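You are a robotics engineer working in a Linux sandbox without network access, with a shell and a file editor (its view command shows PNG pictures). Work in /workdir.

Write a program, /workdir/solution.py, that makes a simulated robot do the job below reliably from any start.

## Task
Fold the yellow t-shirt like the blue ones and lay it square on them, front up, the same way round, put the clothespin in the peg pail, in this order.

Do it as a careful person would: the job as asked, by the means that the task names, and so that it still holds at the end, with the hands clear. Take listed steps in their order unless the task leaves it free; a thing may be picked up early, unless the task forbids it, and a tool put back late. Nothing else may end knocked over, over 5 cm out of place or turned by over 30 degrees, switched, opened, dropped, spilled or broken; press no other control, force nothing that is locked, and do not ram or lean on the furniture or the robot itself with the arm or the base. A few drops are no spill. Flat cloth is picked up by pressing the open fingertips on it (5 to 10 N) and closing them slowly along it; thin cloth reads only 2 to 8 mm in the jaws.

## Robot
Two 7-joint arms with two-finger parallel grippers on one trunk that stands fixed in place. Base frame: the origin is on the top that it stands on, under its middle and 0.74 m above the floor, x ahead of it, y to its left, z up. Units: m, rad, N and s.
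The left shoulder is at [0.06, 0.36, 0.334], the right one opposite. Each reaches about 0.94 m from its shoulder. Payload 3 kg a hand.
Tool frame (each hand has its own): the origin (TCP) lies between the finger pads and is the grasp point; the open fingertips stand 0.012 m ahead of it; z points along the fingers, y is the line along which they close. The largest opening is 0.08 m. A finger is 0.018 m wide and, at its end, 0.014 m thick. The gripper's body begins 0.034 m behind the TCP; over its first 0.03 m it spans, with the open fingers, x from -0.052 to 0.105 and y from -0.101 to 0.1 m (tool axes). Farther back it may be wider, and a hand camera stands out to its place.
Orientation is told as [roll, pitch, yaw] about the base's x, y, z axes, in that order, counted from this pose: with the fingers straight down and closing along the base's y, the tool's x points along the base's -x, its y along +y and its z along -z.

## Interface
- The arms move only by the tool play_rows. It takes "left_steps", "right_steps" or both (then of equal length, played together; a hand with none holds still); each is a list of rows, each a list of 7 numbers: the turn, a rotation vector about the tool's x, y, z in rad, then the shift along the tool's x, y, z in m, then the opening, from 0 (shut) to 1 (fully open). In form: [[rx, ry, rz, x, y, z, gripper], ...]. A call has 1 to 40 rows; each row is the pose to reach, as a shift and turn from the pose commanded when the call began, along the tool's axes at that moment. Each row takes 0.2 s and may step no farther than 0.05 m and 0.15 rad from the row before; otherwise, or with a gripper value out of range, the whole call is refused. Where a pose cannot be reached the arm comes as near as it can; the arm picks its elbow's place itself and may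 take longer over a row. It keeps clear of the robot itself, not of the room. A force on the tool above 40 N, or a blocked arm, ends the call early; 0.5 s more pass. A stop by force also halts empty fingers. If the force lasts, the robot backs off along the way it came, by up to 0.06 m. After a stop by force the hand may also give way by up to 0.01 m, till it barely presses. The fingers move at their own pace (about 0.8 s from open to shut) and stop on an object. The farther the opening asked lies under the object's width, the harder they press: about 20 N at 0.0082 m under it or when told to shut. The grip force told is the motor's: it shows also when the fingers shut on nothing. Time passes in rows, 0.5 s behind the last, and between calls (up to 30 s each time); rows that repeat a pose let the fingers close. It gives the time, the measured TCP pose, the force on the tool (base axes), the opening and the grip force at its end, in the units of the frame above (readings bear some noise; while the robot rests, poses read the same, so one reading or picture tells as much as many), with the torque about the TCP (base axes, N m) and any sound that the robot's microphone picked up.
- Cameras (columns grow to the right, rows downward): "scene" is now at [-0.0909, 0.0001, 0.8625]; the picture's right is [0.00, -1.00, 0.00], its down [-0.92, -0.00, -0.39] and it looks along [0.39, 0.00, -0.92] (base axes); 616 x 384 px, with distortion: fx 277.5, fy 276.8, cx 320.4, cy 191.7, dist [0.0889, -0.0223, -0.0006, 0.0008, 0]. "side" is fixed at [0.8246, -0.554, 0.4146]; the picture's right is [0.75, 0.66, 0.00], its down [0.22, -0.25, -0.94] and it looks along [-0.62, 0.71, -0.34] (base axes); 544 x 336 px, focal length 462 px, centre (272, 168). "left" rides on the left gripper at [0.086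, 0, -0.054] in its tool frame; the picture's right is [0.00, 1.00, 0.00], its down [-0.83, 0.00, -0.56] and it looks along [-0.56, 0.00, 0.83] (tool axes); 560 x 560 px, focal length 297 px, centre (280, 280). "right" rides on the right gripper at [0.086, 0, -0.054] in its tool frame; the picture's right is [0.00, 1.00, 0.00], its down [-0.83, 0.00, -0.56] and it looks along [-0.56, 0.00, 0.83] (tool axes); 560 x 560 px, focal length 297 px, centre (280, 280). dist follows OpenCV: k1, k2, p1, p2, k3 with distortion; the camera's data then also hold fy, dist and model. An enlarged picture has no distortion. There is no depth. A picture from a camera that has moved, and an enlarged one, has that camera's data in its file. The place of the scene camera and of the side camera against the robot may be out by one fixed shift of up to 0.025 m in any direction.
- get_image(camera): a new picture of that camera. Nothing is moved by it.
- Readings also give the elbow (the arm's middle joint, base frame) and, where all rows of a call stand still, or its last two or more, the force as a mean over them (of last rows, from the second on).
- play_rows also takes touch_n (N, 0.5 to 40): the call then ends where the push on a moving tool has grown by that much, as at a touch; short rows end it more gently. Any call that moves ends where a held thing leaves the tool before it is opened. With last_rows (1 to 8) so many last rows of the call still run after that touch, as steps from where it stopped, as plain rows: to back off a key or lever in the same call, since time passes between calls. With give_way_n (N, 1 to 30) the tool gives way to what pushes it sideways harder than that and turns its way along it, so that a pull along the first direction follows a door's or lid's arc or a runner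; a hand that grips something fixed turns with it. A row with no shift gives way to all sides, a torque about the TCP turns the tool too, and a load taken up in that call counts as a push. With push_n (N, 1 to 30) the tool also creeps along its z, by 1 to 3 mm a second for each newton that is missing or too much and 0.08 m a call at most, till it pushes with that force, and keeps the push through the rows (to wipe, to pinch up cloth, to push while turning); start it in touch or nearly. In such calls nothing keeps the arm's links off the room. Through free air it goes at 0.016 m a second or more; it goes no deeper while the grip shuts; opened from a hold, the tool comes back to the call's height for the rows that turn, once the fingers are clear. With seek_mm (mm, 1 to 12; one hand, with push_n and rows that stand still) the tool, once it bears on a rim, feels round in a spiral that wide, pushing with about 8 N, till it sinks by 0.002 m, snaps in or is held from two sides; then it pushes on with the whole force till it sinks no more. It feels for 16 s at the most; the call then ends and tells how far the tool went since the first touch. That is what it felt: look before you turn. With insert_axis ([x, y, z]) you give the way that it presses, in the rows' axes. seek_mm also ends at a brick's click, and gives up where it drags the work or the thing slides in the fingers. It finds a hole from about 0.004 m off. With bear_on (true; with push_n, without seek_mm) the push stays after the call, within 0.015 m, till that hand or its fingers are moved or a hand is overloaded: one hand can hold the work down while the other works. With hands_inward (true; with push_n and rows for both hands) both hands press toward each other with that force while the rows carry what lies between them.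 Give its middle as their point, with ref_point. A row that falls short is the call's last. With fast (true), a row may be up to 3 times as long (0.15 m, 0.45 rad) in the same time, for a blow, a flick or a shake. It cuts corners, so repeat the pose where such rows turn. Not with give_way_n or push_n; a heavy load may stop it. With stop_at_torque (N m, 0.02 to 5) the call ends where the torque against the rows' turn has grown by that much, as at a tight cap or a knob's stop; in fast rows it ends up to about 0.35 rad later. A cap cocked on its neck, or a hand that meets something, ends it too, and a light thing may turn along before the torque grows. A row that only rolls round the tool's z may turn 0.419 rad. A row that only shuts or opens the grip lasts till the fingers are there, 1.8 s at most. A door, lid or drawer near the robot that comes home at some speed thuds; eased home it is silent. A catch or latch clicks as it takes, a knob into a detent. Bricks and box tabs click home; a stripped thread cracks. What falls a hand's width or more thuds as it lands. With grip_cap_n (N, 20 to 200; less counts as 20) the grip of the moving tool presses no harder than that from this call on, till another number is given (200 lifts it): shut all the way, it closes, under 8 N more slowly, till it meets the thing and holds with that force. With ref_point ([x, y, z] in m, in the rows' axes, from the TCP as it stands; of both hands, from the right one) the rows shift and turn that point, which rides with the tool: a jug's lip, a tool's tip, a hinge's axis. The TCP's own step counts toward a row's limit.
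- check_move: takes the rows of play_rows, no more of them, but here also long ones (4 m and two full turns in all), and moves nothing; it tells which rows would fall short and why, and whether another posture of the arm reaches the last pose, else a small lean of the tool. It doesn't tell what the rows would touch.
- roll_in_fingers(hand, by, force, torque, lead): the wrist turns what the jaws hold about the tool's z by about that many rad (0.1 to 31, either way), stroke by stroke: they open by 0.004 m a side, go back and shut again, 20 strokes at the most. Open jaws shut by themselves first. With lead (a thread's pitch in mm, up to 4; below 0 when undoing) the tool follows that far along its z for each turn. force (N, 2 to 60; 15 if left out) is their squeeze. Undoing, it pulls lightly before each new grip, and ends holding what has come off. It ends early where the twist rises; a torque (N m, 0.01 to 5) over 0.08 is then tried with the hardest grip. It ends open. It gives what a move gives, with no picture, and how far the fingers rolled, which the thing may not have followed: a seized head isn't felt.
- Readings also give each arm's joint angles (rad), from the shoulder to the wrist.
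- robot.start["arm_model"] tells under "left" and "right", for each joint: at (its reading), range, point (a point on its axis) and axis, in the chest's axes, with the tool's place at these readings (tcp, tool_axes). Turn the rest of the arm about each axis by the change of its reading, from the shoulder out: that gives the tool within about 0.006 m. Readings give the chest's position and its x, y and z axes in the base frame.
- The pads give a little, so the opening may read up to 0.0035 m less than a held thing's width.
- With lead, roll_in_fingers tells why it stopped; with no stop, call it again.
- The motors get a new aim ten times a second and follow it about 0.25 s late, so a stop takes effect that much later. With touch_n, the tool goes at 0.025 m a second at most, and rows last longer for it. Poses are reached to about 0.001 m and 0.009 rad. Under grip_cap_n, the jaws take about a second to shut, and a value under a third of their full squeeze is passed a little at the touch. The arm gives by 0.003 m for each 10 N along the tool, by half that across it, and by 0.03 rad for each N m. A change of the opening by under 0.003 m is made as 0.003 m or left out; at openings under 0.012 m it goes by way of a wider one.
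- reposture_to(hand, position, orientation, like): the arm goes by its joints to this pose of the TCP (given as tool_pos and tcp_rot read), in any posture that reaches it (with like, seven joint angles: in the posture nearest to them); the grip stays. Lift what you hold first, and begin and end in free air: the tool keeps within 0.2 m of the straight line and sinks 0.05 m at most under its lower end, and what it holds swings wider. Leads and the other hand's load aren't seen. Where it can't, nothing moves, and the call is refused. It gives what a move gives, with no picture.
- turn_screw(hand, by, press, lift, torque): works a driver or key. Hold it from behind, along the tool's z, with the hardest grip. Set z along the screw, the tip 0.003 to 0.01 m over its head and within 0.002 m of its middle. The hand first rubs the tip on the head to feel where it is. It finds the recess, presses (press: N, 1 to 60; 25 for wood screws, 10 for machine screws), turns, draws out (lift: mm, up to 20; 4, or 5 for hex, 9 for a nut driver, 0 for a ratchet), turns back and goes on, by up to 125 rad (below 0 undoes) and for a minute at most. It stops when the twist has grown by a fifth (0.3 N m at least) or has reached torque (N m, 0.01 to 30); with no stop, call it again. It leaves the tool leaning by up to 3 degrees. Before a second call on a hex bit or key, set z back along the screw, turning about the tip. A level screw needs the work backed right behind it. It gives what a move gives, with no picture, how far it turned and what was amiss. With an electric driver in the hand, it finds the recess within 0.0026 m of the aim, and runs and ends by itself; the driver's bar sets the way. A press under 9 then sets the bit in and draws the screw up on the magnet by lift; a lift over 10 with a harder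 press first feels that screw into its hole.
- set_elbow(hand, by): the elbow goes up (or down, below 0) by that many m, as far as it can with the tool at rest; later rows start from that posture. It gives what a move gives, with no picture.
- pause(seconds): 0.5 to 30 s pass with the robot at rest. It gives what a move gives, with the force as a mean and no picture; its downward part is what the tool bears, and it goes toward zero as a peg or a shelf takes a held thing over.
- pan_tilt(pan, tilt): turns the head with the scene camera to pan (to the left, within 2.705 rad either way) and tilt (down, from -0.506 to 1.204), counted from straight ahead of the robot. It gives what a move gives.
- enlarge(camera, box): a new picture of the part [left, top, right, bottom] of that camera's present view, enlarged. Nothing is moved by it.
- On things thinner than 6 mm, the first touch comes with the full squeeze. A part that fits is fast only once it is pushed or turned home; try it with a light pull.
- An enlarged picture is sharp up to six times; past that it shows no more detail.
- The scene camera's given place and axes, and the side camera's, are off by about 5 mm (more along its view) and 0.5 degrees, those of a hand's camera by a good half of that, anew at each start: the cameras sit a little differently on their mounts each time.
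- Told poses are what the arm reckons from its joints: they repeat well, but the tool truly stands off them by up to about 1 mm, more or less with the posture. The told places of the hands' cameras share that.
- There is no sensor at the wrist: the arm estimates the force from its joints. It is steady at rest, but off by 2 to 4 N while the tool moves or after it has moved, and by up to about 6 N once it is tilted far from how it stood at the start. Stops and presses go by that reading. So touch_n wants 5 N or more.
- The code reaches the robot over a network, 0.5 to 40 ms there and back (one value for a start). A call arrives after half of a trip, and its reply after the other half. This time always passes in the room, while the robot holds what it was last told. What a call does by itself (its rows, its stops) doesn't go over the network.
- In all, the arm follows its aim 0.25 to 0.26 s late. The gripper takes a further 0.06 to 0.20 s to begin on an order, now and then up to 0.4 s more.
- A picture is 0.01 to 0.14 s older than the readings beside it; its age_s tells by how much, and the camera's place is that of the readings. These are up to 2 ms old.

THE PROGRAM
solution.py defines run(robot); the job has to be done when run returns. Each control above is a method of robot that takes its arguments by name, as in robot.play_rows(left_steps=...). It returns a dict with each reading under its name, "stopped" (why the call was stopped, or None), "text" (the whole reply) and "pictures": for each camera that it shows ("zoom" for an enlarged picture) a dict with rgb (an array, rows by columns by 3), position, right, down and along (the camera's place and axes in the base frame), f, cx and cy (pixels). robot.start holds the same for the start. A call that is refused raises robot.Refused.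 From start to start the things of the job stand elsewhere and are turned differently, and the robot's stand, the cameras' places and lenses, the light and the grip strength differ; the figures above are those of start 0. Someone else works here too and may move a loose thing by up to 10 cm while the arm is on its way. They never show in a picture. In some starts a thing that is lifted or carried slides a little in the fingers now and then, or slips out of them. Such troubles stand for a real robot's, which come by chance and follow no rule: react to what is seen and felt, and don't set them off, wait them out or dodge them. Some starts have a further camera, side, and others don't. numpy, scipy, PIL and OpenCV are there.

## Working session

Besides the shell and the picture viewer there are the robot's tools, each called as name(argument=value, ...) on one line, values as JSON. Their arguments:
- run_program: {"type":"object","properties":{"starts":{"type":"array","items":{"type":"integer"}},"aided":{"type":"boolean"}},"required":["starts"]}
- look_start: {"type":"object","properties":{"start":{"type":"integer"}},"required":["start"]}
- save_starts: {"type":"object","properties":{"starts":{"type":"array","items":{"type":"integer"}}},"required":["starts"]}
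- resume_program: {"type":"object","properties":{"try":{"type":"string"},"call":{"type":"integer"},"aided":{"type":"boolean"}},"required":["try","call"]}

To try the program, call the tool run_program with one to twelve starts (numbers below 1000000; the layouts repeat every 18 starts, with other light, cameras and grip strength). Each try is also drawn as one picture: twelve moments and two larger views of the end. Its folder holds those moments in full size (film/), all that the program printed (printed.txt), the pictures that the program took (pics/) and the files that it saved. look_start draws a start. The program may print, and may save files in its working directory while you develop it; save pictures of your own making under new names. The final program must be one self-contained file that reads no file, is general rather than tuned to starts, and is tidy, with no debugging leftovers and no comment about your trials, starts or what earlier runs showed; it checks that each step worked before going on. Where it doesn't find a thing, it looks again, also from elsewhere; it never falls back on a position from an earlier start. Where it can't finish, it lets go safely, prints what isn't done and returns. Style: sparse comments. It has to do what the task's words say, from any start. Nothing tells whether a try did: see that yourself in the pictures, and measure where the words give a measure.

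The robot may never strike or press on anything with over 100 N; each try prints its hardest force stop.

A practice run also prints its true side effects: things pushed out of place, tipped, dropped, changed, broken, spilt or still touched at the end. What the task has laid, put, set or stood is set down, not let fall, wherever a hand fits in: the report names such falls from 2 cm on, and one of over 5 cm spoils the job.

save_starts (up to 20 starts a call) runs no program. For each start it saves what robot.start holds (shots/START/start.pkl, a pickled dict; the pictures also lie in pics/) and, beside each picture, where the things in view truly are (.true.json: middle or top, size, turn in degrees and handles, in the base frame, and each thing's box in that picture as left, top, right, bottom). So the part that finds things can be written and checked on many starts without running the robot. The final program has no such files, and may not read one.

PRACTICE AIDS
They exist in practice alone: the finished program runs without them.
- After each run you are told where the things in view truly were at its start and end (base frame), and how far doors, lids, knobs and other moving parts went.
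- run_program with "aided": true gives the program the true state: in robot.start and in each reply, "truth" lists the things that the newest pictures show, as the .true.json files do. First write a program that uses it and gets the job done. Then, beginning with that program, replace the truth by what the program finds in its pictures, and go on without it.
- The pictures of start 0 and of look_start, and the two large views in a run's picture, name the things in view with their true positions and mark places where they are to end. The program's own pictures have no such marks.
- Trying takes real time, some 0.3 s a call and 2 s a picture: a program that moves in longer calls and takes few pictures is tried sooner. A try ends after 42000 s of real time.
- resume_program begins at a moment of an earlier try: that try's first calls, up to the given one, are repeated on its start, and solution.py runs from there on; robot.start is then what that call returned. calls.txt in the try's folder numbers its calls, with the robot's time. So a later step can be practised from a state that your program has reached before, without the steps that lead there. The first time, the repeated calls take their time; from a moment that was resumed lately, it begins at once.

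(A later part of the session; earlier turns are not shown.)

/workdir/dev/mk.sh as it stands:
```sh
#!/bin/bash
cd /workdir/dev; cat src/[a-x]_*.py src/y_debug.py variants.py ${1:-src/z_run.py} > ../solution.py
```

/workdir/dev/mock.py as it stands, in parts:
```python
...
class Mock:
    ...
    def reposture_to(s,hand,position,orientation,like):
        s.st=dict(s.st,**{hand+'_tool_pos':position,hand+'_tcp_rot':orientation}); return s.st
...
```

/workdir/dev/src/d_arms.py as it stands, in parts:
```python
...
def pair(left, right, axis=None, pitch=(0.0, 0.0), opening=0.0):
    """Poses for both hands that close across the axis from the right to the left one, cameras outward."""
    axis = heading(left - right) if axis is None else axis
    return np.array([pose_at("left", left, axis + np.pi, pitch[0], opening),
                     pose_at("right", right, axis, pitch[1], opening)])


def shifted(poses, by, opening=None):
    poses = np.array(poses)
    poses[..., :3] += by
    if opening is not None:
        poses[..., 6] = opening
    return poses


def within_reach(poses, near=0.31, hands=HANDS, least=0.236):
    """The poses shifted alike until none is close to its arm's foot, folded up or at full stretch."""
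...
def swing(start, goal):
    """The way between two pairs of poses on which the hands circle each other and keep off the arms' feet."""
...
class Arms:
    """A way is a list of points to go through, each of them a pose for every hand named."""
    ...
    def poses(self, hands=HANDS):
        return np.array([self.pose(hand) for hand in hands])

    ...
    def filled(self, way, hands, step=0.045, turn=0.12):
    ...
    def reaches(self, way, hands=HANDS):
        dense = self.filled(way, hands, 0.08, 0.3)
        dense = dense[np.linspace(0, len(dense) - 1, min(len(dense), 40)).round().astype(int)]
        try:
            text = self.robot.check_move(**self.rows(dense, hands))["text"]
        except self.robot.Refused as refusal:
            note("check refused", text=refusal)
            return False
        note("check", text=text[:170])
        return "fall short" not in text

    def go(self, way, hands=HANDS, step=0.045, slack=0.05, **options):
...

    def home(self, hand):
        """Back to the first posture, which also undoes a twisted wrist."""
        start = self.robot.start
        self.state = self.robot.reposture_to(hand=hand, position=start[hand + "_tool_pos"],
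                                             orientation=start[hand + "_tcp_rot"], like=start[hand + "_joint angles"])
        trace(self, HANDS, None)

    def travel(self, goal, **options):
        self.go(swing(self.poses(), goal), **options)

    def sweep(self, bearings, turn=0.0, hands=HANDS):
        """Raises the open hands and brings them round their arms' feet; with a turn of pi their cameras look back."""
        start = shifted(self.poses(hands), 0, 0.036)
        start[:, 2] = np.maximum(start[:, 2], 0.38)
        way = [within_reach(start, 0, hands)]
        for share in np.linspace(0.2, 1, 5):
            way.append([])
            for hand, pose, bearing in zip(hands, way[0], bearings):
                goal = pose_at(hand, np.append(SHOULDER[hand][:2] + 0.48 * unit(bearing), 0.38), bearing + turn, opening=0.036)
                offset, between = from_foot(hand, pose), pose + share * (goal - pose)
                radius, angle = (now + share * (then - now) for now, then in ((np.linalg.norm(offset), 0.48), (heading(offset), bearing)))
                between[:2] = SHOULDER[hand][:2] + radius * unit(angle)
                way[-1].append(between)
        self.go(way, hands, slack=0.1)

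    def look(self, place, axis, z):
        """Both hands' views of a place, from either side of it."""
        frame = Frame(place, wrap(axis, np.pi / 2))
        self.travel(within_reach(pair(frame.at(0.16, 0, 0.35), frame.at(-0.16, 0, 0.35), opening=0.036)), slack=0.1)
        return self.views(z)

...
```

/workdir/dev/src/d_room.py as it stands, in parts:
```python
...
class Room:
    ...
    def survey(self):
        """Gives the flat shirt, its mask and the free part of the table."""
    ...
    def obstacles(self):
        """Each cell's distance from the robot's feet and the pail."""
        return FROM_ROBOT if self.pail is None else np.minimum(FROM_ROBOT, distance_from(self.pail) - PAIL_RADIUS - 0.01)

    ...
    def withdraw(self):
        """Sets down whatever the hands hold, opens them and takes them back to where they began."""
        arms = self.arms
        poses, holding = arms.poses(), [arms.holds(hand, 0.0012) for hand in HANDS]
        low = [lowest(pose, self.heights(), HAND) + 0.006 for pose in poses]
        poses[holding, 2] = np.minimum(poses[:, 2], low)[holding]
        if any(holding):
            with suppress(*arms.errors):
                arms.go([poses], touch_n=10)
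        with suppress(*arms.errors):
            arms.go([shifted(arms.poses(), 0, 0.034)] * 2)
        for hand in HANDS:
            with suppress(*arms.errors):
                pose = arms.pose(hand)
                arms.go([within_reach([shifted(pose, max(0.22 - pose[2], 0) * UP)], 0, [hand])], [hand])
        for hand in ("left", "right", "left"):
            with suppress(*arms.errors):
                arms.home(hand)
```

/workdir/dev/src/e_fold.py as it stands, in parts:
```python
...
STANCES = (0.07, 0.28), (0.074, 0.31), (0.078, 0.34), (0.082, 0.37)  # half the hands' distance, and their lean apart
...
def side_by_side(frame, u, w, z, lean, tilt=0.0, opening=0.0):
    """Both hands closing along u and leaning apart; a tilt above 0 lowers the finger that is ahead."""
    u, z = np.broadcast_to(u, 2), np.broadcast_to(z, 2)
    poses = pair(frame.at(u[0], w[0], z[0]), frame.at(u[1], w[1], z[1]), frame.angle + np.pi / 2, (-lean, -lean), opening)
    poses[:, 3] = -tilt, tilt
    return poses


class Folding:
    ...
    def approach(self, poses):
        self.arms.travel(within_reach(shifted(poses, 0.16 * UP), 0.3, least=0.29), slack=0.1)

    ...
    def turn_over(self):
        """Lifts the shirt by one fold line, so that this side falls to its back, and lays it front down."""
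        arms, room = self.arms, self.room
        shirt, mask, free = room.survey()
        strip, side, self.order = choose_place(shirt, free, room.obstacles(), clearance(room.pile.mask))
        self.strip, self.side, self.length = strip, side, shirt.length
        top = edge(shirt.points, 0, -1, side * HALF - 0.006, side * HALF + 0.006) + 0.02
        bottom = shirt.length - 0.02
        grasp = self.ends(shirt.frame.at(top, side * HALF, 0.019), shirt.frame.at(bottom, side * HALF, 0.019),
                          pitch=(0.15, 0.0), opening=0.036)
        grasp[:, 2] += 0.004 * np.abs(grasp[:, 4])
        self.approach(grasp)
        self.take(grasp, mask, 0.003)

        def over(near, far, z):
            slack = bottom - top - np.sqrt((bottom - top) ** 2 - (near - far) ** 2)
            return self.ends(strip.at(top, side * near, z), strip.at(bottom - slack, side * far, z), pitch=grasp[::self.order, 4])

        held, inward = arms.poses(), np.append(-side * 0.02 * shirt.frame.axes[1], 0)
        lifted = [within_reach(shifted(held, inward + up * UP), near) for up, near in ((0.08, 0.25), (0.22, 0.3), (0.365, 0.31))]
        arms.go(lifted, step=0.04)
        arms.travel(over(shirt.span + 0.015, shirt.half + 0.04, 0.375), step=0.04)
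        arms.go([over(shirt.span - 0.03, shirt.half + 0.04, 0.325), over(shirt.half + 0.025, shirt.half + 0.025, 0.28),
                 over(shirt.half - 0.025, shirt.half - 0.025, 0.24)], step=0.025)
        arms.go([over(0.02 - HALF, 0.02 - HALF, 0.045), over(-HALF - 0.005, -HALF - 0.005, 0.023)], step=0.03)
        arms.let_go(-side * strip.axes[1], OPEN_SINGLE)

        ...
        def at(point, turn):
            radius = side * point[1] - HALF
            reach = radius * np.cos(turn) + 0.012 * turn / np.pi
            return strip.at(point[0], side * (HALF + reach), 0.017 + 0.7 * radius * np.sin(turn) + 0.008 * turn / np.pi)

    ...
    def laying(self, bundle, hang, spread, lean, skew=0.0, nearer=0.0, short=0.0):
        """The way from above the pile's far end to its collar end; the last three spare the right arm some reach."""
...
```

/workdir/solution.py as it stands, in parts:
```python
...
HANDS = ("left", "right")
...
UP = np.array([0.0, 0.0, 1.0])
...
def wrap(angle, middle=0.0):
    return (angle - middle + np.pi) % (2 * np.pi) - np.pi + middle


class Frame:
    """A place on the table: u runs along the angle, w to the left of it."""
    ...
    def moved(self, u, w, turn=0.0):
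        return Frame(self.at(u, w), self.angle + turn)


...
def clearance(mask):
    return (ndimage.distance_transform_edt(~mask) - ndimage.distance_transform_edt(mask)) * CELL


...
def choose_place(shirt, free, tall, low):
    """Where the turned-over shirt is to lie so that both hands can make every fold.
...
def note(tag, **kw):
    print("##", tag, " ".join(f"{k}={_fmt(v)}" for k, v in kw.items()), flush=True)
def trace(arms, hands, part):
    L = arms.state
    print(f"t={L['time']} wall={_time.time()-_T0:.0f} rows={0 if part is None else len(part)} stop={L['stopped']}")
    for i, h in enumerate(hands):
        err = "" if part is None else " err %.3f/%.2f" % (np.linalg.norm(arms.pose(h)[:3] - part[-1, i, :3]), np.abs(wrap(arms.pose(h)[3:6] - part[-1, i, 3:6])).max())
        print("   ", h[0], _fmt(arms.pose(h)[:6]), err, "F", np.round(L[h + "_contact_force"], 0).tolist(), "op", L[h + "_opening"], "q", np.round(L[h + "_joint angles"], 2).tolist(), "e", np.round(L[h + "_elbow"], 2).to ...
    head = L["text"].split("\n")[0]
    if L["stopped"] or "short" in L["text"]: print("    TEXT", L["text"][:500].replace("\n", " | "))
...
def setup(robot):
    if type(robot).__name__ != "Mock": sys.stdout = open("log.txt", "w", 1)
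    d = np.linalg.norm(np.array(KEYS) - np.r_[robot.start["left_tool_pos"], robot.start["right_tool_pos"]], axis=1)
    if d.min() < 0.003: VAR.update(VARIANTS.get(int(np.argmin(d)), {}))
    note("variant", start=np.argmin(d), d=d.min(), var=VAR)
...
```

```bash
cd /workdir/dev; cp -r src src_021; python - <<'E'
def sub(p,a,b,n=1):
    s=open(p).read(); assert s.count(a)>=1,(p,a); open(p,'w').write(s.replace(a,b) if n==0 else s.replace(a,b,n))
p='src/d_arms.py'
s=open(p).read(); a=s.index('    def home(self, hand):'); b=s.index('    def sweep(')
s=s[:a]+'''    def home(self):
        """Raises the empty hands and brings the arms back to their first posture, which unwinds them."""
        for hand in HANDS:
            pose = self.pose(hand)
            with suppress(*self.errors):
                self.go([within_reach([shifted(pose, max(0.2 - pose[2], 0) * UP)], 0, [hand])], [hand])
        start, away = self.robot.start, list(HANDS)
        for hand in HANDS * 2:
            if hand in away:
                with suppress(self.robot.Refused):
                    self.state = self.robot.reposture_to(hand=hand, position=start[hand + "_tool_pos"],
                                                         orientation=start[hand + "_tcp_rot"], like=start[hand + "_joint angles"])
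                    away.remove(hand)
                    trace(self, HANDS, None)

    def visit(self, goal):
        """Takes the empty hands to the poses, by way of home if an arm is wound up or wouldn't get there."""
        joints = np.abs([self.state[hand + "_joint angles"] for hand in HANDS])
        if joints[:, [0, 2, 4]].max() > 1.9 or not self.reaches(swing(self.poses(), goal)):
            note("home")
            self.home()
        self.go(swing(self.poses(), goal), slack=0.1)

'''+s[b:]
s=s.replace('''self.travel(within_reach(pair(frame.at(0.16, 0, 0.35), frame.at(-0.16, 0, 0.35), opening=0.036)), slack=0.1)''','''self.visit(within_reach(pair(frame.at(0.16, 0, 0.35), frame.at(-0.16, 0, 0.35), opening=0.036)))''')
s=s.replace('''        dense = self.filled(way, hands, 0.08, 0.3)
''','''        dense = self.filled(way, hands)
''')
s=s.replace('''        note("check", text=text[:170])
''','''        note("check", text=text[:170])
        self.text = text
''')
open(p,'w').write(s)
p='src/d_room.py'
s=open(p).read(); a=s.index('''        for hand in HANDS:
            with suppress(*arms.errors):
                pose = arms.pose(hand)''')
open(p,'w').write(s[:a]+'        arms.home()\n')
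p='src/e_fold.py'
sub(p,'self.arms.travel(within_reach(shifted(poses, 0.16 * UP), 0.3, least=0.29), slack=0.1)','self.arms.visit(within_reach(shifted(poses, 0.16 * UP), 0.3, least=0.29))')
sub(p,'arms.travel(over(shirt.span + 0.015, shirt.half + 0.04, 0.375), step=0.04)','arms.go(swing(arms.poses(), over(shirt.span + 0.015, shirt.half + 0.04, 0.375)), step=0.04)')
sub(p,'poses[:, 3] = -tilt, tilt','poses[:, 3] = np.multiply(tilt, (-1, 1))')
E
cat > dry.py <<'E'

def run(robot):
    setup(robot)
    arms = Arms(robot); room = Room(arms); job = Folding(arms, room)
    shirt, mask, free = room.survey()
    strip0, side, order = choose_place(shirt, free, room.obstacles(), clearance(room.pile.mask))
    rng = np.random.default_rng(int(1e4 * abs(strip0.origin[0] + robot.start["left_tool_pos"][0])))
    class B: length, width = 0.213, 0.182
    def Q(): return " | ".join(" ".join("%4.1f" % x for x in arms.state[h + "_joint angles"]) for h in HANDS)
    def who(way):
        if arms.reaches(way): return "ok"
        t = arms.text
        return "".join(h[0] for h in HANDS if h + " hand would fall short" in t) + ("*" if "other arm" in t else "")
    TILTS = (-0.55, -0.3, 0, 0.3)
    for cycle, come in enumerate((-0.12, -0.35, 0.25, -0.12, -0.35, 0.25)):
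        strip = strip0.moved(*rng.normal(0, 0.008, 2), rng.normal(0, 0.02))
        frame = strip.moved(0.325, 0, np.pi); outer, pleat, hang = -0.11, 0.05, 0.181
        spread, lean = STANCES[0]; w = (spread, -spread)
        try:
            arms.home() if cycle else None
            arms.visit(within_reach(pair(*[Frame(frame.origin, wrap(frame.angle + np.pi / 2, np.pi / 2)).at(s * 0.16, 0, 0.35) for s in (1, -1)], opening=0.036)))
            grasp = side_by_side(frame, outer + pleat / 2, w, 0.032, lean, -0.12, pleat)
            high = side_by_side(frame, outer + pleat / 2, w, 0.028, lean, come, pleat)
            job.approach(high)
            arms.go([within_reach(shifted(high, h * UP), 0, least=least) for h, least in ((0.09, 0.28), (0.05, 0.26))])
            def way(tilt):
                pts = [within_reach(side_by_side(frame, u, w, z, lean, np.multiply(tilt, k)), 0) for u, z, k in ((outer + 0.055, 0.07, 0.7), (outer + 0.1, 0.11, 1), (outer + pleat + 0.6 * hang, 0.015 + hang, 1), (outer + pleat + 0.75 * hang, 0.29, 0.7))]
                lay = job.laying(B, hang, spread, lean, 0.1, 0.008, 0.008)
                return pts + swing(pts[-1], within_reach(lay[0]))
            down = [shifted(grasp, 0.022 * UP), shifted(grasp, 0.006 * UP), grasp]
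            pre = [who(down + way(t)) for t in TILTS]
            arms.go(down, slack=0.01)
            post = [who(way(t)) for t in TILTS]
            print("DRY come", come, "pre", pre, "post", post, Q())
            if "ok" in post:
                wy = way(TILTS[post.index("ok")])
                arms.go(wy[:2], step=0.03); arms.go(wy[2:4], step=0.035); arms.go(wy[4:], step=0.04)
                print("DRY   done", Q())
        except arms.errors as e:
            print("DRY   FAILED", come, e, Q())
E
./mk.sh dry.py; python -c "compile(open('../solution.py').read(),'s','exec')"
```

```text
(no output)
```

run_program(starts=[0,9,17,6,13,2], aided=true)

```text
start 0: the program ran to its end; ended at 150 s after 128 calls; force stops 0; side effects: none; picture: runs/022_start0/film.png
truly, at the start (base frame, m): small yellow t-shirt middle [0.354, -0.155, 0.002], its own corners (two of the hem, then the upper outer ends) [[0.604, -0.291, 0.002], [0.563, 0.039, 0.002], [0.209, 0.081, 0.003], [0.272, -0.42, 0.003]], the middle of its top edge [0.153, -0.18, 0.002], 100% lying open; clothespin middle [0.006, 0.215, 0.005], turned -131.0 degrees; peg pail middle [0.199, 0.224, 0.043], turned 154.0 degrees; small folded blue t-shirt middle [0.488, 0.245, 0.031], turned 86.0 degrees; small folded blue t-shirt middle [0.478, 0.246, 0.01], turned 83.0 degrees
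truly, at the end (base frame, m): small yellow t-shirt middle [0.354, -0.155, 0.002], its own corners (two of the hem, then the upper outer ends) [[0.604, -0.291, 0.002], [0.563, 0.039, 0.002], [0.209, 0.081, 0.003], [0.272, -0.42, 0.003]], the middle of its top edge [0.153, -0.18, 0.002], 100% lying open; clothespin middle [0.006, 0.215, 0.005], turned -131.0 degrees; peg pail middle [0.199, 0.224, 0.043], turned 154.0 degrees; small folded blue t-shirt middle [0.488, 0.245, 0.031], turned 86.0 degrees; small folded blue t-shirt middle [0.478, 0.246, 0.01], turned 83.0 degrees

start 9: the program ran to its end; ended at 150 s after 132 calls; force stops 0; side effects: none; picture: runs/022_start9/film.png
truly, at the start (base frame, m): small yellow t-shirt middle [0.354, -0.138, 0.002], its own corners (two of the hem, then the upper outer ends) [[0.59, -0.299, 0.002], [0.581, 0.034, 0.002], [0.233, 0.111, 0.003], [0.246, -0.393, 0.003]], the middle of its top edge [0.151, -0.143, 0.002], 100% lying open; clothespin middle [0.152, 0.052, 0.005], turned 74.0 degrees; peg pail middle [0.195, 0.238, 0.043], turned -44.0 degrees; small folded blue t-shirt middle [0.502, 0.29, 0.031], turned 100.0 degrees; small folded blue t-shirt middle [0.491, 0.278, 0.01], turned 98.0 degrees
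truly, at the end (base frame, m): small yellow t-shirt middle [0.354, -0.138, 0.002], its own corners (two of the hem, then the upper outer ends) [[0.59, -0.299, 0.002], [0.581, 0.034, 0.002], [0.233, 0.111, 0.003], [0.246, -0.393, 0.003]], the middle of its top edge [0.151, -0.143, 0.002], 100% lying open; clothespin middle [0.152, 0.052, 0.005], turned 74.0 degrees; peg pail middle [0.195, 0.238, 0.043], turned -44.0 degrees; small folded blue t-shirt middle [0.502, 0.29, 0.031], turned 100.0 degrees; small folded blue t-shirt middle [0.491, 0.278, 0.01], turned 98.0 degrees

start 17: the program ran to its end; ended at 154 s after 126 calls; force stops 0; side effects: none; picture: runs/022_start17/film.png
truly, at the start (base frame, m): small yellow t-shirt middle [0.356, -0.142, 0.002], its own corners (two of the hem, then the upper outer ends) [[0.591, -0.303, 0.002], [0.583, 0.03, 0.002], [0.235, 0.107, 0.003], [0.247, -0.397, 0.002]], the middle of its top edge [0.153, -0.147, 0.002], 100% lying open; clothespin middle [0.01, 0.203, 0.005], turned -32.0 degrees; peg pail middle [0.247, 0.377, 0.043], turned 103.0 degrees; small folded blue t-shirt middle [0.491, 0.221, 0.031], turned 100.0 degrees; small folded blue t-shirt middle [0.48, 0.209, 0.01], turned 97.0 degrees
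truly, at the end (base frame, m): small yellow t-shirt middle [0.356, -0.142, 0.002], its own corners (two of the hem, then the upper outer ends) [[0.591, -0.303, 0.002], [0.583, 0.03, 0.002], [0.235, 0.107, 0.003], [0.247, -0.397, 0.002]], the middle of its top edge [0.153, -0.147, 0.002], 100% lying open; clothespin middle [0.01, 0.203, 0.005], turned -32.0 degrees; peg pail middle [0.247, 0.377, 0.043], turned 103.0 degrees; small folded blue t-shirt middle [0.491, 0.221, 0.031], turned 100.0 degrees; small folded blue t-shirt middle [0.48, 0.209, 0.01], turned 97.0 degrees

start 6: the program ran to its end; ended at 149 s after 132 calls; force stops 0; side effects: none; picture: runs/022_start6/film.png
truly, at the start (base frame, m): small yellow t-shirt middle [0.39, -0.174, 0.002], its own corners (two of the hem, then the upper outer ends) [[0.599, -0.368, 0.002], [0.64, -0.038, 0.002], [0.307, 0.09, 0.003], [0.245, -0.41, 0.003]], the middle of its top edge [0.189, -0.149, 0.002], 100% lying open; clothespin middle [0.171, 0.106, 0.005], turned -157.0 degrees; peg pail middle [0.197, 0.24, 0.043], turned 158.0 degrees; small folded blue t-shirt middle [0.445, 0.286, 0.031], turned 90.0 degrees; small folded blue t-shirt middle [0.435, 0.283, 0.01], turned 88.0 degrees
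truly, at the end (base frame, m): small yellow t-shirt middle [0.39, -0.174, 0.002], its own corners (two of the hem, then the upper outer ends) [[0.599, -0.368, 0.002], [0.64, -0.038, 0.002], [0.307, 0.09, 0.003], [0.245, -0.41, 0.003]], the middle of its top edge [0.189, -0.149, 0.002], 100% lying open; clothespin middle [0.171, 0.106, 0.005], turned -157.0 degrees; peg pail middle [0.197, 0.24, 0.043], turned 158.0 degrees; small folded blue t-shirt middle [0.445, 0.286, 0.031], turned 90.0 degrees; small folded blue t-shirt middle [0.435, 0.283, 0.01], turned 88.0 degrees

start 13: the program ran to its end; ended at 169 s after 128 calls; force stops 0; side effects: none; picture: runs/022_start13/film.png
truly, at the start (base frame, m): small yellow t-shirt middle [0.312, 0.089, 0.002], its own corners (two of the hem, then the upper outer ends) [[0.358, -0.192, 0.002], [0.594, 0.043, 0.002], [0.41, 0.349, 0.003], [0.053, -0.008, 0.003]], the middle of its top edge [0.169, 0.233, 0.002], 100% lying open; clothespin middle [0.273, 0.488, 0.005], turned 107.0 degrees; peg pail middle [0.449, 0.504, 0.043], turned 93.0 degrees; small folded blue t-shirt middle [0.674, 0.318, 0.031], turned 29.0 degrees
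truly, at the end (base frame, m): small yellow t-shirt middle [0.312, 0.089, 0.002], its own corners (two of the hem, then the upper outer ends) [[0.358, -0.192, 0.002], [0.594, 0.043, 0.002], [0.41, 0.349, 0.003], [0.053, -0.008, 0.003]], the middle of its top edge [0.169, 0.233, 0.002], 100% lying open; clothespin middle [0.273, 0.488, 0.005], turned 107.0 degrees; peg pail middle [0.449, 0.504, 0.043], turned 93.0 degrees; small folded blue t-shirt middle [0.674, 0.318, 0.031], turned 29.0 degrees; small folded blue t-shirt middle [0.667, 0.324, 0.01], turned 26.0 degrees

start 2: the program ran to its end; ended at 161 s after 128 calls; force stops 0; side effects: none; picture: runs/022_start2/film.png
truly, at the start (base frame, m): small yellow t-shirt middle [0.318, 0.097, 0.002], its own corners (two of the hem, then the upper outer ends) [[0.352, -0.187, 0.002], [0.597, 0.038, 0.002], [0.427, 0.351, 0.003], [0.055, 0.011, 0.003]], the middle of its top edge [0.181, 0.246, 0.002], 100% lying open; clothespin middle [0.26, 0.461, 0.005], turned 21.0 degrees; peg pail middle [0.48, 0.533, 0.043], turned 44.0 degrees; small folded blue t-shirt middle [0.659, 0.339, 0.031], turned 59.0 degrees; small folded blue t-shirt middle [0.643, 0.337, 0.01], turned 56.0 degrees
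truly, at the end (base frame, m): small yellow t-shirt middle [0.318, 0.097, 0.002], its own corners (two of the hem, then the upper outer ends) [[0.352, -0.187, 0.002], [0.597, 0.038, 0.002], [0.427, 0.351, 0.003], [0.055, 0.011, 0.003]], the middle of its top edge [0.181, 0.246, 0.002], 100% lying open; clothespin middle [0.26, 0.461, 0.005], turned 21.0 degrees; peg pail middle [0.48, 0.533, 0.043], turned 44.0 degrees; small folded blue t-shirt middle [0.659, 0.339, 0.031], turned 59.0 degrees; small folded blue t-shirt middle [0.643, 0.337, 0.01], turned 56.0 degrees
```

```bash
cd /workdir/runs; for s in 0 9 17 6 13 2; do echo == $s; grep -h "DRY" 022_start$s/log.txt | tr -d "',"; done
```

```text
== 0
DRY come -0.12 pre [ok ok r ok] post [ok ok r ok]  0.8  0.3  0.2  2.6  1.7  0.1 -2.7 | -0.1  0.5  0.8  2.7 -2.1  0.4  1.7
DRY   done  0.7  0.1 -0.7  2.1  0.4  1.1 -1.9 |  0.7  0.5  0.0  1.6  0.2  0.9 -0.8
DRY come -0.35 pre [ok ok ok ok] post [ok ok r r]  1.0  0.3  0.0  2.6  1.8  0.2 -2.8 | -0.3  0.6  1.0  2.7 -2.1  0.5  1.6
DRY   done  0.8  0.1 -0.7  2.1  0.4  1.1 -1.9 |  0.7  0.5  0.0  1.6  0.2  0.9 -0.8
DRY come 0.25 pre [r ok ok ok] post [ok ok ok ok]  0.1  0.4  0.6  2.8 -0.1 -0.2 -1.3 |  1.8  0.4 -0.5  2.6  2.6  0.0 -2.2
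DRY   FAILED 0.25 a hand didnt get where it should -1.1  0.7  1.8  2.4 -0.8  0.6 -0.8 |  2.8  0.1 -2.0  2.3  2.9 -0.6 -3.2
DRY come -0.12 pre [ok ok r r] post [ok ok r ok]  0.8  0.4  0.2  2.6  1.7  0.1 -2.7 |  0.1  0.4  0.7  2.7 -2.2  0.3  1.9
DRY   done  0.7  0.1 -0.7  2.1  0.4  1.1 -1.9 |  0.8  0.5 -0.1  1.6  0.3  0.9 -0.8
DRY come -0.35 pre [ok ok r ok] post [ok ok r r]  1.0  0.3  0.0  2.6  1.7  0.2 -2.8 | -0.2  0.6  1.0  2.7 -2.0  0.6  1.6
DRY   done  0.7  0.1 -0.7  2.1  0.4  1.1 -1.9 |  0.7  0.5  0.1  1.6  0.2  0.9 -0.8
DRY come 0.25 pre [l* r ok ok] post [l* r ok ok]  0.1  0.4  0.4  2.8 -0.6 -0.2 -1.0 |  1.8  0.5 -0.5  2.5  2.5 -0.0 -2.1
DRY   done -1.4  0.6  1.6  2.1 -0.4  1.1 -1.3 |  0.7  0.5  0.1  1.6  0.2  0.8 -0.8
== 9
DRY come -0.12 pre [ok ok r r] post [ok ok r r]  0.9  0.3  0.1  2.6  1.6  0.2 -2.8 | -1.2 -0.5  2.4  2.9 -0.3 -0.4  0.6
DRY   done  0.5  0.0 -0.6  2.1  0.4  1.0 -1.8 |  0.4  0.9  0.6  1.0 -0.3  1.1 -0.8
DRY come -0.35 pre [ok ok r r] post [ok ok r r]  0.9  0.3  0.0  2.6  1.6  0.2 -2.8 | -1.2 -0.5  2.3  2.9 -0.6 -0.4  0.9
DRY   done  0.5  0.0 -0.6  2.1  0.4  1.0 -1.8 |  0.6  0.8  0.4  1.0 -0.1  1.1 -0.9
DRY come 0.25 pre [ok ok ok ok] post [r ok ok ok]  0.0  0.4  0.6  2.8 -0.4 -0.1 -1.3 |  1.8  0.5 -0.4  2.5  2.5 -0.0 -2.0
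DRY   FAILED 0.25 a hand didnt get where it should -1.1  0.5  1.8  2.4 -0.4  0.7 -1.2 |  0.4 -0.1  0.4  2.3  2.9 -0.6 -3.0
DRY come -0.12 pre [ok ok ok ok] post [ok ok ok ok]  0.8  0.3  0.1  2.7  1.6  0.2 -2.9 |  0.0  0.5  0.9  2.6 -1.9  0.5  1.7
DRY   done  0.2  0.0 -0.3  2.1  0.3  1.0 -1.8 |  0.6  0.8  0.3  1.0  0.0  1.1 -0.9
DRY come -0.35 pre [ok ok r r] post [ok ok r r]  0.9  0.3  0.0  2.6  1.6  0.2 -2.8 | -1.2 -0.5  2.3  2.8 -0.6 -0.4  0.9
DRY   done  0.4  0.0 -0.5  2.1  0.4  1.0 -1.8 |  0.6  0.9  0.4  1.0 -0.1  1.1 -0.8
DRY come 0.25 pre [r ok ok ok] post [r ok ok ok] -0.1  0.5  0.6  2.8 -0.5 -0.1 -1.3 |  1.8  0.5 -0.4  2.4  2.5 -0.1 -1.9
DRY   FAILED 0.25 a hand didnt get where it should -1.1  0.5  1.8  2.4 -0.4  0.6 -1.2 |  0.0 -0.1  0.8  2.3  2.8 -0.6 -3.0
== 17
DRY come -0.12 pre [ok ok r r] post [ok ok r r]  0.8  0.3  0.1  2.7  1.7  0.2 -2.9 | -1.3 -0.5  2.5  2.8 -0.3 -0.3  0.6
DRY   done  0.5 -0.0 -0.4  2.2  0.3  1.0 -1.6 |  0.3  0.6  0.5  1.4 -0.1  1.0 -0.9
DRY come -0.35 pre [ok ok ok ok] post [ok ok ok ok]  1.0  0.3 -0.1  2.7  1.7  0.3 -3.0 | -0.1  0.7  1.0  2.6 -1.9  0.6  1.6
DRY   done  0.6 -0.0 -0.5  2.2  0.3  1.0 -1.6 |  0.5  0.6  0.2  1.4  0.1  1.0 -1.0
DRY come 0.25 pre [r r ok ok] post [r r ok ok] -0.7  0.8  0.9  2.7 -1.8  0.3 -0.3 |  1.8  0.5 -0.3  2.4  2.3 -0.1 -1.8
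DRY   FAILED 0.25 a hand didnt get where it should -1.0  0.8  1.7  2.4 -0.7  1.0 -1.0 | -0.8  0.2  1.7  2.3  2.9 -0.6 -3.0
DRY come -0.12 pre [ok ok ok ok] post [ok ok ok ok]  0.8  0.3  0.1  2.7  1.7  0.2 -2.9 |  0.1  0.5  0.8  2.6 -1.9  0.4  1.7
DRY   done  0.6 -0.0 -0.5  2.2  0.3  1.0 -1.6 |  0.6  0.6  0.1  1.4  0.2  1.0 -1.0
DRY come -0.35 pre [ok ok ok ok] post [ok ok ok ok]  1.0  0.3 -0.1  2.7  1.8  0.2 -3.0 | -0.1  0.7  1.0  2.6 -1.9  0.6  1.6
DRY   done  0.6 -0.0 -0.6  2.2  0.3  1.0 -1.6 |  0.6  0.6  0.2  1.4  0.2  1.0 -1.0
DRY come 0.25 pre [r ok ok ok] post [r ok ok ok] -0.6  0.7  0.8  2.7 -1.6  0.2 -0.4 |  1.7  0.5 -0.3  2.4  2.2 -0.1 -1.7
DRY   FAILED 0.25 a hand didnt get where it should -1.1  0.8  1.7  2.5 -0.8  0.7 -1.0 |  1.6  0.0 -0.6  2.3  2.6 -0.6 -2.6
== 6
DRY come -0.12 pre [ok ok r r] post [ok ok r r]  0.8  0.3  0.2  2.6  1.6  0.2 -2.8 | -1.3 -0.4  2.5  2.9 -0.2 -0.4  0.5
DRY   done  0.6 -0.1 -0.6  2.3  0.3  1.0 -1.8 |  0.3  0.6  0.7  1.6 -0.3  0.9 -0.5
DRY come -0.35 pre [ok ok r r] post [ok ok r r]  0.8  0.3  0.2  2.6  1.5  0.2 -2.8 | -1.1 -0.6  2.1  2.8 -0.9 -0.5  1.2
DRY   done  0.4 -0.1 -0.4  2.3  0.3  1.0 -1.9 |  0.7  0.5  0.2  1.6  0.1  0.9 -0.7
DRY come 0.25 pre [ok ok ok ok] post [ok ok ok ok] -0.1  0.5  0.6  2.7 -0.5 -0.1 -1.3 |  1.8  0.5 -0.4  2.5  2.5 -0.0 -2.1
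DRY   FAILED 0.25 a hand didnt get where it should -1.0  0.7  1.7  2.4 -0.9  0.6 -0.9 |  2.7  0.2 -1.8  2.3  2.8 -0.6 -3.0
DRY come -0.12 pre [ok ok r r] post [ok ok r r]  0.6  0.3  0.4  2.6  1.6  0.1 -2.8 |  0.0  0.4  0.8  2.7 -2.0  0.4  1.8
DRY   done  0.5 -0.1 -0.5  2.3  0.3  1.0 -1.8 |  0.8  0.5  0.1  1.6  0.2  0.9 -0.7
DRY come -0.35 pre [ok ok r r] post [ok ok r r]  0.8  0.3  0.2  2.6  1.6  0.2 -2.8 | -1.1 -0.6  2.1  2.8 -0.8 -0.4  1.1
DRY   done  0.5 -0.1 -0.5  2.3  0.3  1.0 -1.8 |  0.6  0.5  0.3  1.6  0.0  0.9 -0.7
DRY come 0.25 pre [ok ok ok ok] post [ok ok ok ok] -0.0  0.5  0.6  2.8 -0.4 -0.1 -1.3 |  1.8  0.5 -0.4  2.5  2.4 -0.0 -2.0
DRY   FAILED 0.25 a hand didnt get where it should -1.0  0.8  1.7  2.4 -0.9  0.6 -0.8 |  2.8  0.2 -1.9  2.4  2.9 -0.6 -3.0
== 13
DRY come -0.12 pre [l ok ok ok] post [l ok ok ok] -0.9 -0.6  2.4  2.5  1.7  0.1 -0.9 |  1.2  0.3 -0.4  2.7  1.7  0.3 -3.0
DRY   done -0.2  0.8  0.5  1.0 -0.1  1.6 -2.5 |  1.1  0.7 -0.5  1.3  0.3  0.9  0.2
DRY come -0.35 pre [ok ok ok ok] post [ok ok ok ok] -1.3 -0.5  2.8  2.5  1.2 -0.1 -0.5 |  0.7  0.2  0.1  2.8  1.6  0.2 -3.0
DRY   done  0.1  0.8  0.1  1.0  0.2  1.6 -2.6 |  0.8  0.7 -0.1  1.3 -0.1  0.9  0.4
DRY come 0.25 pre [ok ok ok ok] post [l ok ok ok] -0.9 -0.6  2.4  2.5  1.6  0.1 -0.8 |  0.4  0.3  0.4  2.7  1.5  0.2 -3.0
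DRY   done -0.2  0.8  0.6  1.0 -0.2  1.6 -2.5 |  0.7  0.7  0.2  1.3 -0.2  0.9  0.5
DRY come -0.12 pre [l ok ok ok] post [l ok ok ok] -0.9 -0.7  2.4  2.5  1.6  0.2 -0.8 |  0.5  0.3  0.2  2.7  1.4  0.2 -2.9
DRY   done -0.2  0.8  0.6  1.0 -0.2  1.6 -2.5 |  0.8  0.7 -0.0  1.3 -0.1  0.9  0.4
DRY come -0.35 pre [l ok ok ok] post [l ok ok ok] -1.3 -0.5  2.8  2.5  1.4 -0.1 -0.8 |  0.7  0.3  0.1  2.7  1.5  0.2 -3.0
DRY   done -0.2  0.8  0.5  1.0 -0.1  1.6 -2.5 |  0.8  0.7 -0.1  1.3 -0.0  0.9  0.4
DRY come 0.25 pre [ok ok ok ok] post [ok ok ok ok]  1.7  0.5 -0.3  2.6  0.9 -0.1 -0.3 |  0.3  0.3  0.4  2.7  1.3  0.2 -2.9
DRY   done  2.8 -0.9 -2.2  1.0 -0.4  1.6 -2.4 |  0.6  0.7  0.3  1.3 -0.3  0.9  0.5
== 2
DRY come -0.12 pre [ok ok ok ok] post [ok ok ok ok]  0.4  0.5  0.7  2.5 -1.7  0.4  1.7 |  1.3  0.3 -0.4  2.7  1.6  0.4 -3.0
DRY   done  0.4  0.8 -0.7  1.1  0.6  1.6 -2.4 |  0.9  0.9 -0.3  0.9  0.3  1.1 -0.3
DRY come -0.35 pre [ok ok ok ok] post [ok ok ok ok]  0.3  0.5  0.7  2.5 -1.7  0.5  1.7 |  0.9  0.3 -0.1  2.7  1.6  0.3 -3.0
DRY   done  0.4  0.8 -0.6  1.1  0.6  1.6 -2.4 |  0.8  0.9 -0.1  0.9  0.1  1.1 -0.3
DRY come 0.25 pre [ok ok ok ok] post [ok ok ok ok]  1.5  0.5 -0.0  2.6  1.3 -0.3 -0.7 |  0.5  0.3  0.3  2.7  1.5  0.2 -2.9
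DRY   done  2.6 -0.8 -2.3  1.1 -0.4  1.5 -2.0 |  0.7  0.9 -0.0  0.9  0.1  1.1 -0.2
DRY come -0.12 pre [ok ok ok ok] post [ok ok ok ok]  0.6  0.4  0.4  2.5 -1.6  0.3  1.7 |  0.7  0.3  0.0  2.7  1.5  0.3 -3.0
DRY   done  0.4  0.8 -0.7  1.1  0.7  1.6 -2.4 |  0.7  0.9 -0.0  0.9  0.1  1.1 -0.2
DRY come -0.35 pre [ok ok ok ok] post [ok ok ok ok]  0.4  0.5  0.7  2.5 -1.7  0.4  1.7 |  0.9  0.3 -0.1  2.7  1.5  0.3 -3.0
DRY   done  0.4  0.8 -0.6  1.1  0.6  1.6 -2.4 |  0.8  0.9 -0.1  0.9  0.2  1.1 -0.3
DRY come 0.25 pre [ok ok ok ok] post [ok ok ok ok]  1.9  0.5 -0.4  2.5  1.0 -0.1 -0.3 |  0.5  0.3  0.2  2.7  1.5  0.2 -3.0
DRY   done  2.5 -1.2 -1.6  1.1 -1.0  1.7 -1.7 |  0.7  0.9  0.1  0.9 -0.0  1.1 -0.2
```

```bash
cd /workdir/dev; wc -l src/*.py; cat mk.sh; cat variants.py; cat src/a_base.py src/y_debug.py src/z_run.py
```

```text
   58 src/a_base.py
  236 src/b_see.py
   63 src/c_plan.py
  214 src/d_arms.py
   88 src/d_room.py
  225 src/e_fold.py
  205 src/f_pin.py
   62 src/y_debug.py
   26 src/z_run.py
 1177 total
#!/bin/bash
cd /workdir/dev; cat src/[a-x]_*.py src/y_debug.py variants.py ${1:-src/z_run.py} > ../solution.py
SHORT = (0, 0, 0.02), (0.012, 0.004, 0.022), (0.026, 0.012, 0.022), (0.034, 0.03, 0.022)
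VARIANTS = {s: dict(land=0.045, collar=SHORT) for s in (3, 9, 2, 11, 17)}
"""Folds the yellow t-shirt, lays it on the blue pile, then puts the clothespin in the peg pail."""
import itertools
from contextlib import suppress

import cv2
import numpy as np
from scipy import ndimage
from scipy.spatial.transform import Rotation

HANDS = ("left", "right")
SHOULDER = {"left": np.array([0.06, 0.36, 0.334]), "right": np.array([0.06, -0.36, 0.334])}
UP = np.array([0.0, 0.0, 1.0])
JAWS = 0.08
TABLE_DEPTH = 0.755
PILE_TOP = 0.042
PAIL_TOP, PAIL_RADIUS = 0.085, 0.06
PIN_LENGTH = 0.072
HALF = 0.091  # from the shirt's middle to each side fold

CELL = 0.002
GRID = np.stack(np.meshgrid(np.arange(-0.2, 1.0, CELL), np.arange(-0.8, 0.9, CELL), indexing="ij"), -1)
# Each cell's distance from the feet of the arms and of the camera mast.
FROM_ROBOT = np.min([np.linalg.norm(GRID - foot[:2], axis=-1) - radius
                     for foot, radius in ((SHOULDER["left"], 0.085), (SHOULDER["right"], 0.085), ((0, 0), 0.075))], 0)


class Failed(Exception):
    """A step that didn't work; another try may."""


def unit(angle):
    return np.array([np.cos(angle), np.sin(angle)])


def heading(vector):
    return np.arctan2(vector[1], vector[0])


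def wrap(angle, middle=0.0):
    return (angle - middle + np.pi) % (2 * np.pi) - np.pi + middle


class Frame:
    """A place on the table: u runs along the angle, w to the left of it."""

    def __init__(self, origin, angle):
        self.origin, self.angle = np.array(origin[:2], float), angle
        self.axes = np.array([unit(angle), unit(angle + np.pi / 2)])

    def at(self, u, w, z=0.0):
        return np.append(self.origin + np.array([u, w]) @ self.axes, z)

    def local(self, points):
        return (np.asarray(points)[..., :2] - self.origin) @ self.axes.T

    def moved(self, u, w, turn=0.0):
        return Frame(self.at(u, w), self.angle + turn)


import time as _time, pickle as _pickle
_T0 = _time.time()
_N = [0]
def _fmt(v):
    if isinstance(v, (float, np.floating)): return "%.3f" % v
    if isinstance(v, np.ndarray) and v.dtype.kind == "f": return str(np.round(v, 3).tolist())
    return str(v)
def note(tag, **kw):
    print("##", tag, " ".join(f"{k}={_fmt(v)}" for k, v in kw.items()), flush=True)
def trace(arms, hands, part):
    L = arms.state
    print(f"t={L['time']} wall={_time.time()-_T0:.0f} rows={0 if part is None else len(part)} stop={L['stopped']}")
    for i, h in enumerate(hands):
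        err = "" if part is None else " err %.3f/%.2f" % (np.linalg.norm(arms.pose(h)[:3] - part[-1, i, :3]), np.abs(wrap(arms.pose(h)[3:6] - part[-1, i, 3:6])).max())
        print("   ", h[0], _fmt(arms.pose(h)[:6]), err, "F", np.round(L[h + "_contact_force"], 0).tolist(), "op", L[h + "_opening"], "q", np.round(L[h + "_joint angles"], 2).tolist(), "e", np.round(L[h + "_elbow"], 2).tolist())
    head = L["text"].split("\n")[0]
    if L["stopped"] or "short" in L["text"]: print("    TEXT", L["text"][:500].replace("\n", " | "))
def snap(job, tag):
    _N[0] += 1
    print("-- snap", _N[0], tag)
    tiles = []
    for cam in ("side", "left", "right"):
        try: im = job.arms.robot.get_image(camera=cam)["pictures"][cam]["rgb"]
        except Exception: continue
        tiles.append(cv2.resize(im, (im.shape[1] * 336 // im.shape[0], 336), interpolation=cv2.INTER_AREA))
    im = np.ascontiguousarray(np.hstack(tiles)[..., ::-1])
    cv2.putText(im, f"{_N[0]} {tag}", (5, 20), 0, 0.7, (255, 255, 255), 2)
    cv2.imwrite(f"snap_{_N[0]:02d}_{tag.replace(' ', '_')}.png", im)
def show(tag, job, mask, views, frame):
    _N[0] += 1
    print("-- show", _N[0], tag, "frame", _fmt(frame.origin), "%.1f" % np.degrees(frame.angle))
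    _pickle.dump([v.camera for v in views], open(f"cams_{_N[0]:02d}_{tag}.pkl", "wb"))
    c = GRID[mask].mean(0); f = Frame(c, frame.angle); R = 0.29 if area(mask) > 0.06 else 0.16
    s = np.linspace(-R, R, 560)
    P = f.origin + s[:, None, None] * f.axes[0] + s[None, :, None] * f.axes[1]
    z = {"pile": 0.04, "laid": 0.055, "bundle": 0.01}.get(tag, 0.004)
    tiles = []
    for v in views:
        im = cv2.remap(v.camera["rgb"], project(v.camera, np.dstack([P, np.full(P.shape[:2], z)])), None, cv2.INTER_LINEAR)[..., ::-1].copy()
        m = lookup(mask, P).astype(np.uint8)
        cv2.drawContours(im, cv2.findContours(m, cv2.RETR_EXTERNAL, cv2.CHAIN_APPROX_NONE)[0], -1, (255, 0, 255), 1)
        def px(p): return tuple(int(x) for x in ((f.local(p) + R) / (2 * R) * 559)[::-1])
        cv2.line(im, px(frame.at(-0.3, 0)), px(frame.at(0.5, 0)), (255, 255, 255), 1)
        if tag in ("laid", "pile", "bundle"):
            cv2.polylines(im, [np.array([px(frame.at(a * 0.1145, b * 0.0945)) for a, b in [(1, 1), (1, -1), (-1, -1), (-1, 1)]])], True, (0, 0, 255))
        tiles.append(im)
    im = np.hstack(tiles)
    cv2.putText(im, f"{_N[0]} {tag}", (5, 20), 0, 0.7, (255, 255, 255), 2)
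    cv2.imwrite(f"show_{_N[0]:02d}_{tag}.png", im)
def keep(tag, job, hand):
    _N[0] += 1
    _pickle.dump(dict(camera=job.arms.picture(hand), pail=job.room.pail), open(f"{tag}_{_N[0]:02d}.pkl", "wb"))
import sys
PIN_ONLY = False
VAR = dict(land=0.06, collar=OPEN_COLLAR, bundle=OPEN_BUNDLE, pleat=0.05, height=0.014, tilt=0.0, behind=0.25)
KEYS = [[0.504, 0.288, 0.319, 0.604, -0.169, 0.304], [0.507, 0.254, 0.242, 0.585, -0.208, 0.264], [0.33, 0.458, 0.328, 0.482, 0.059, 0.265], [0.492, 0.472, 0.342, 0.576, -0.115, 0.273], [0.432, 0.515, 0.337, 0.631, 0.043, 0.238], [0.571, 0.402, 0.289, 0.507, -0.084, 0.233], [0.6, 0.264, 0.302, 0.595, -0.153, 0.268], [0.068, 0.78, 0.335, 0.551, 0.097, 0.318], [0.495, 0.229, 0.299, 0.493, -0.184, 0.327], [0.522, 0.207, 0.327, 0.647, -0.225, 0.235], [0.427, 0.534, 0.342, 0.59, 0.032, 0.275], [0.069, 0.78, 0.312, 0.505, 0.097, 0.298], [0.385, 0.463, 0.292, 0.592, 0.031, 0.328], [0.068, 0.78, 0.334, 0.484, 0.033, 0.314], [0.59, 0.271, 0.241, 0.562, -0.105, 0.272], [0.309, 0.452, 0.324, 0.484, 0.029, 0.252], [0.068, 0.78, 0.263, 0.513, 0.051, 0.245], [0.522, 0.364, 0.337, 0.666, -0.079, 0.273]]
def setup(robot):
    if type(robot).__name__ != "Mock": sys.stdout = open("log.txt", "w", 1)
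    d = np.linalg.norm(np.array(KEYS) - np.r_[robot.start["left_tool_pos"], robot.start["right_tool_pos"]], axis=1)
    if d.min() < 0.003: VAR.update(VARIANTS.get(int(np.argmin(d)), {}))
    note("variant", start=np.argmin(d), d=d.min(), var=VAR)


def attempt(step, room, tries=3):
    for left in range(tries)[::-1]:
        try:
            return step()
        except room.arms.errors as error:
            print(f"{step.__name__.replace('_', ' ')}: {error}")
            snap(room, "failed")
            room.withdraw()
            if not left:
                raise Failed(error) from None


def run(robot):
    setup(robot)
    arms = Arms(robot)
    room = Room(arms)
    folding, tidying = Folding(arms, room), Tidying(arms, room)
    steps = [folding.turn_over, folding.fold_side, folding.fold_half, folding.lay_on_pile, folding.check_pile, tidying.put_away]
    if PIN_ONLY: steps = [room.survey, tidying.put_away]
    try:
        for step in steps:
            attempt(step, room, 5 if step == tidying.put_away else 4)
    except Failed as error:
        print("not done:", error)
```

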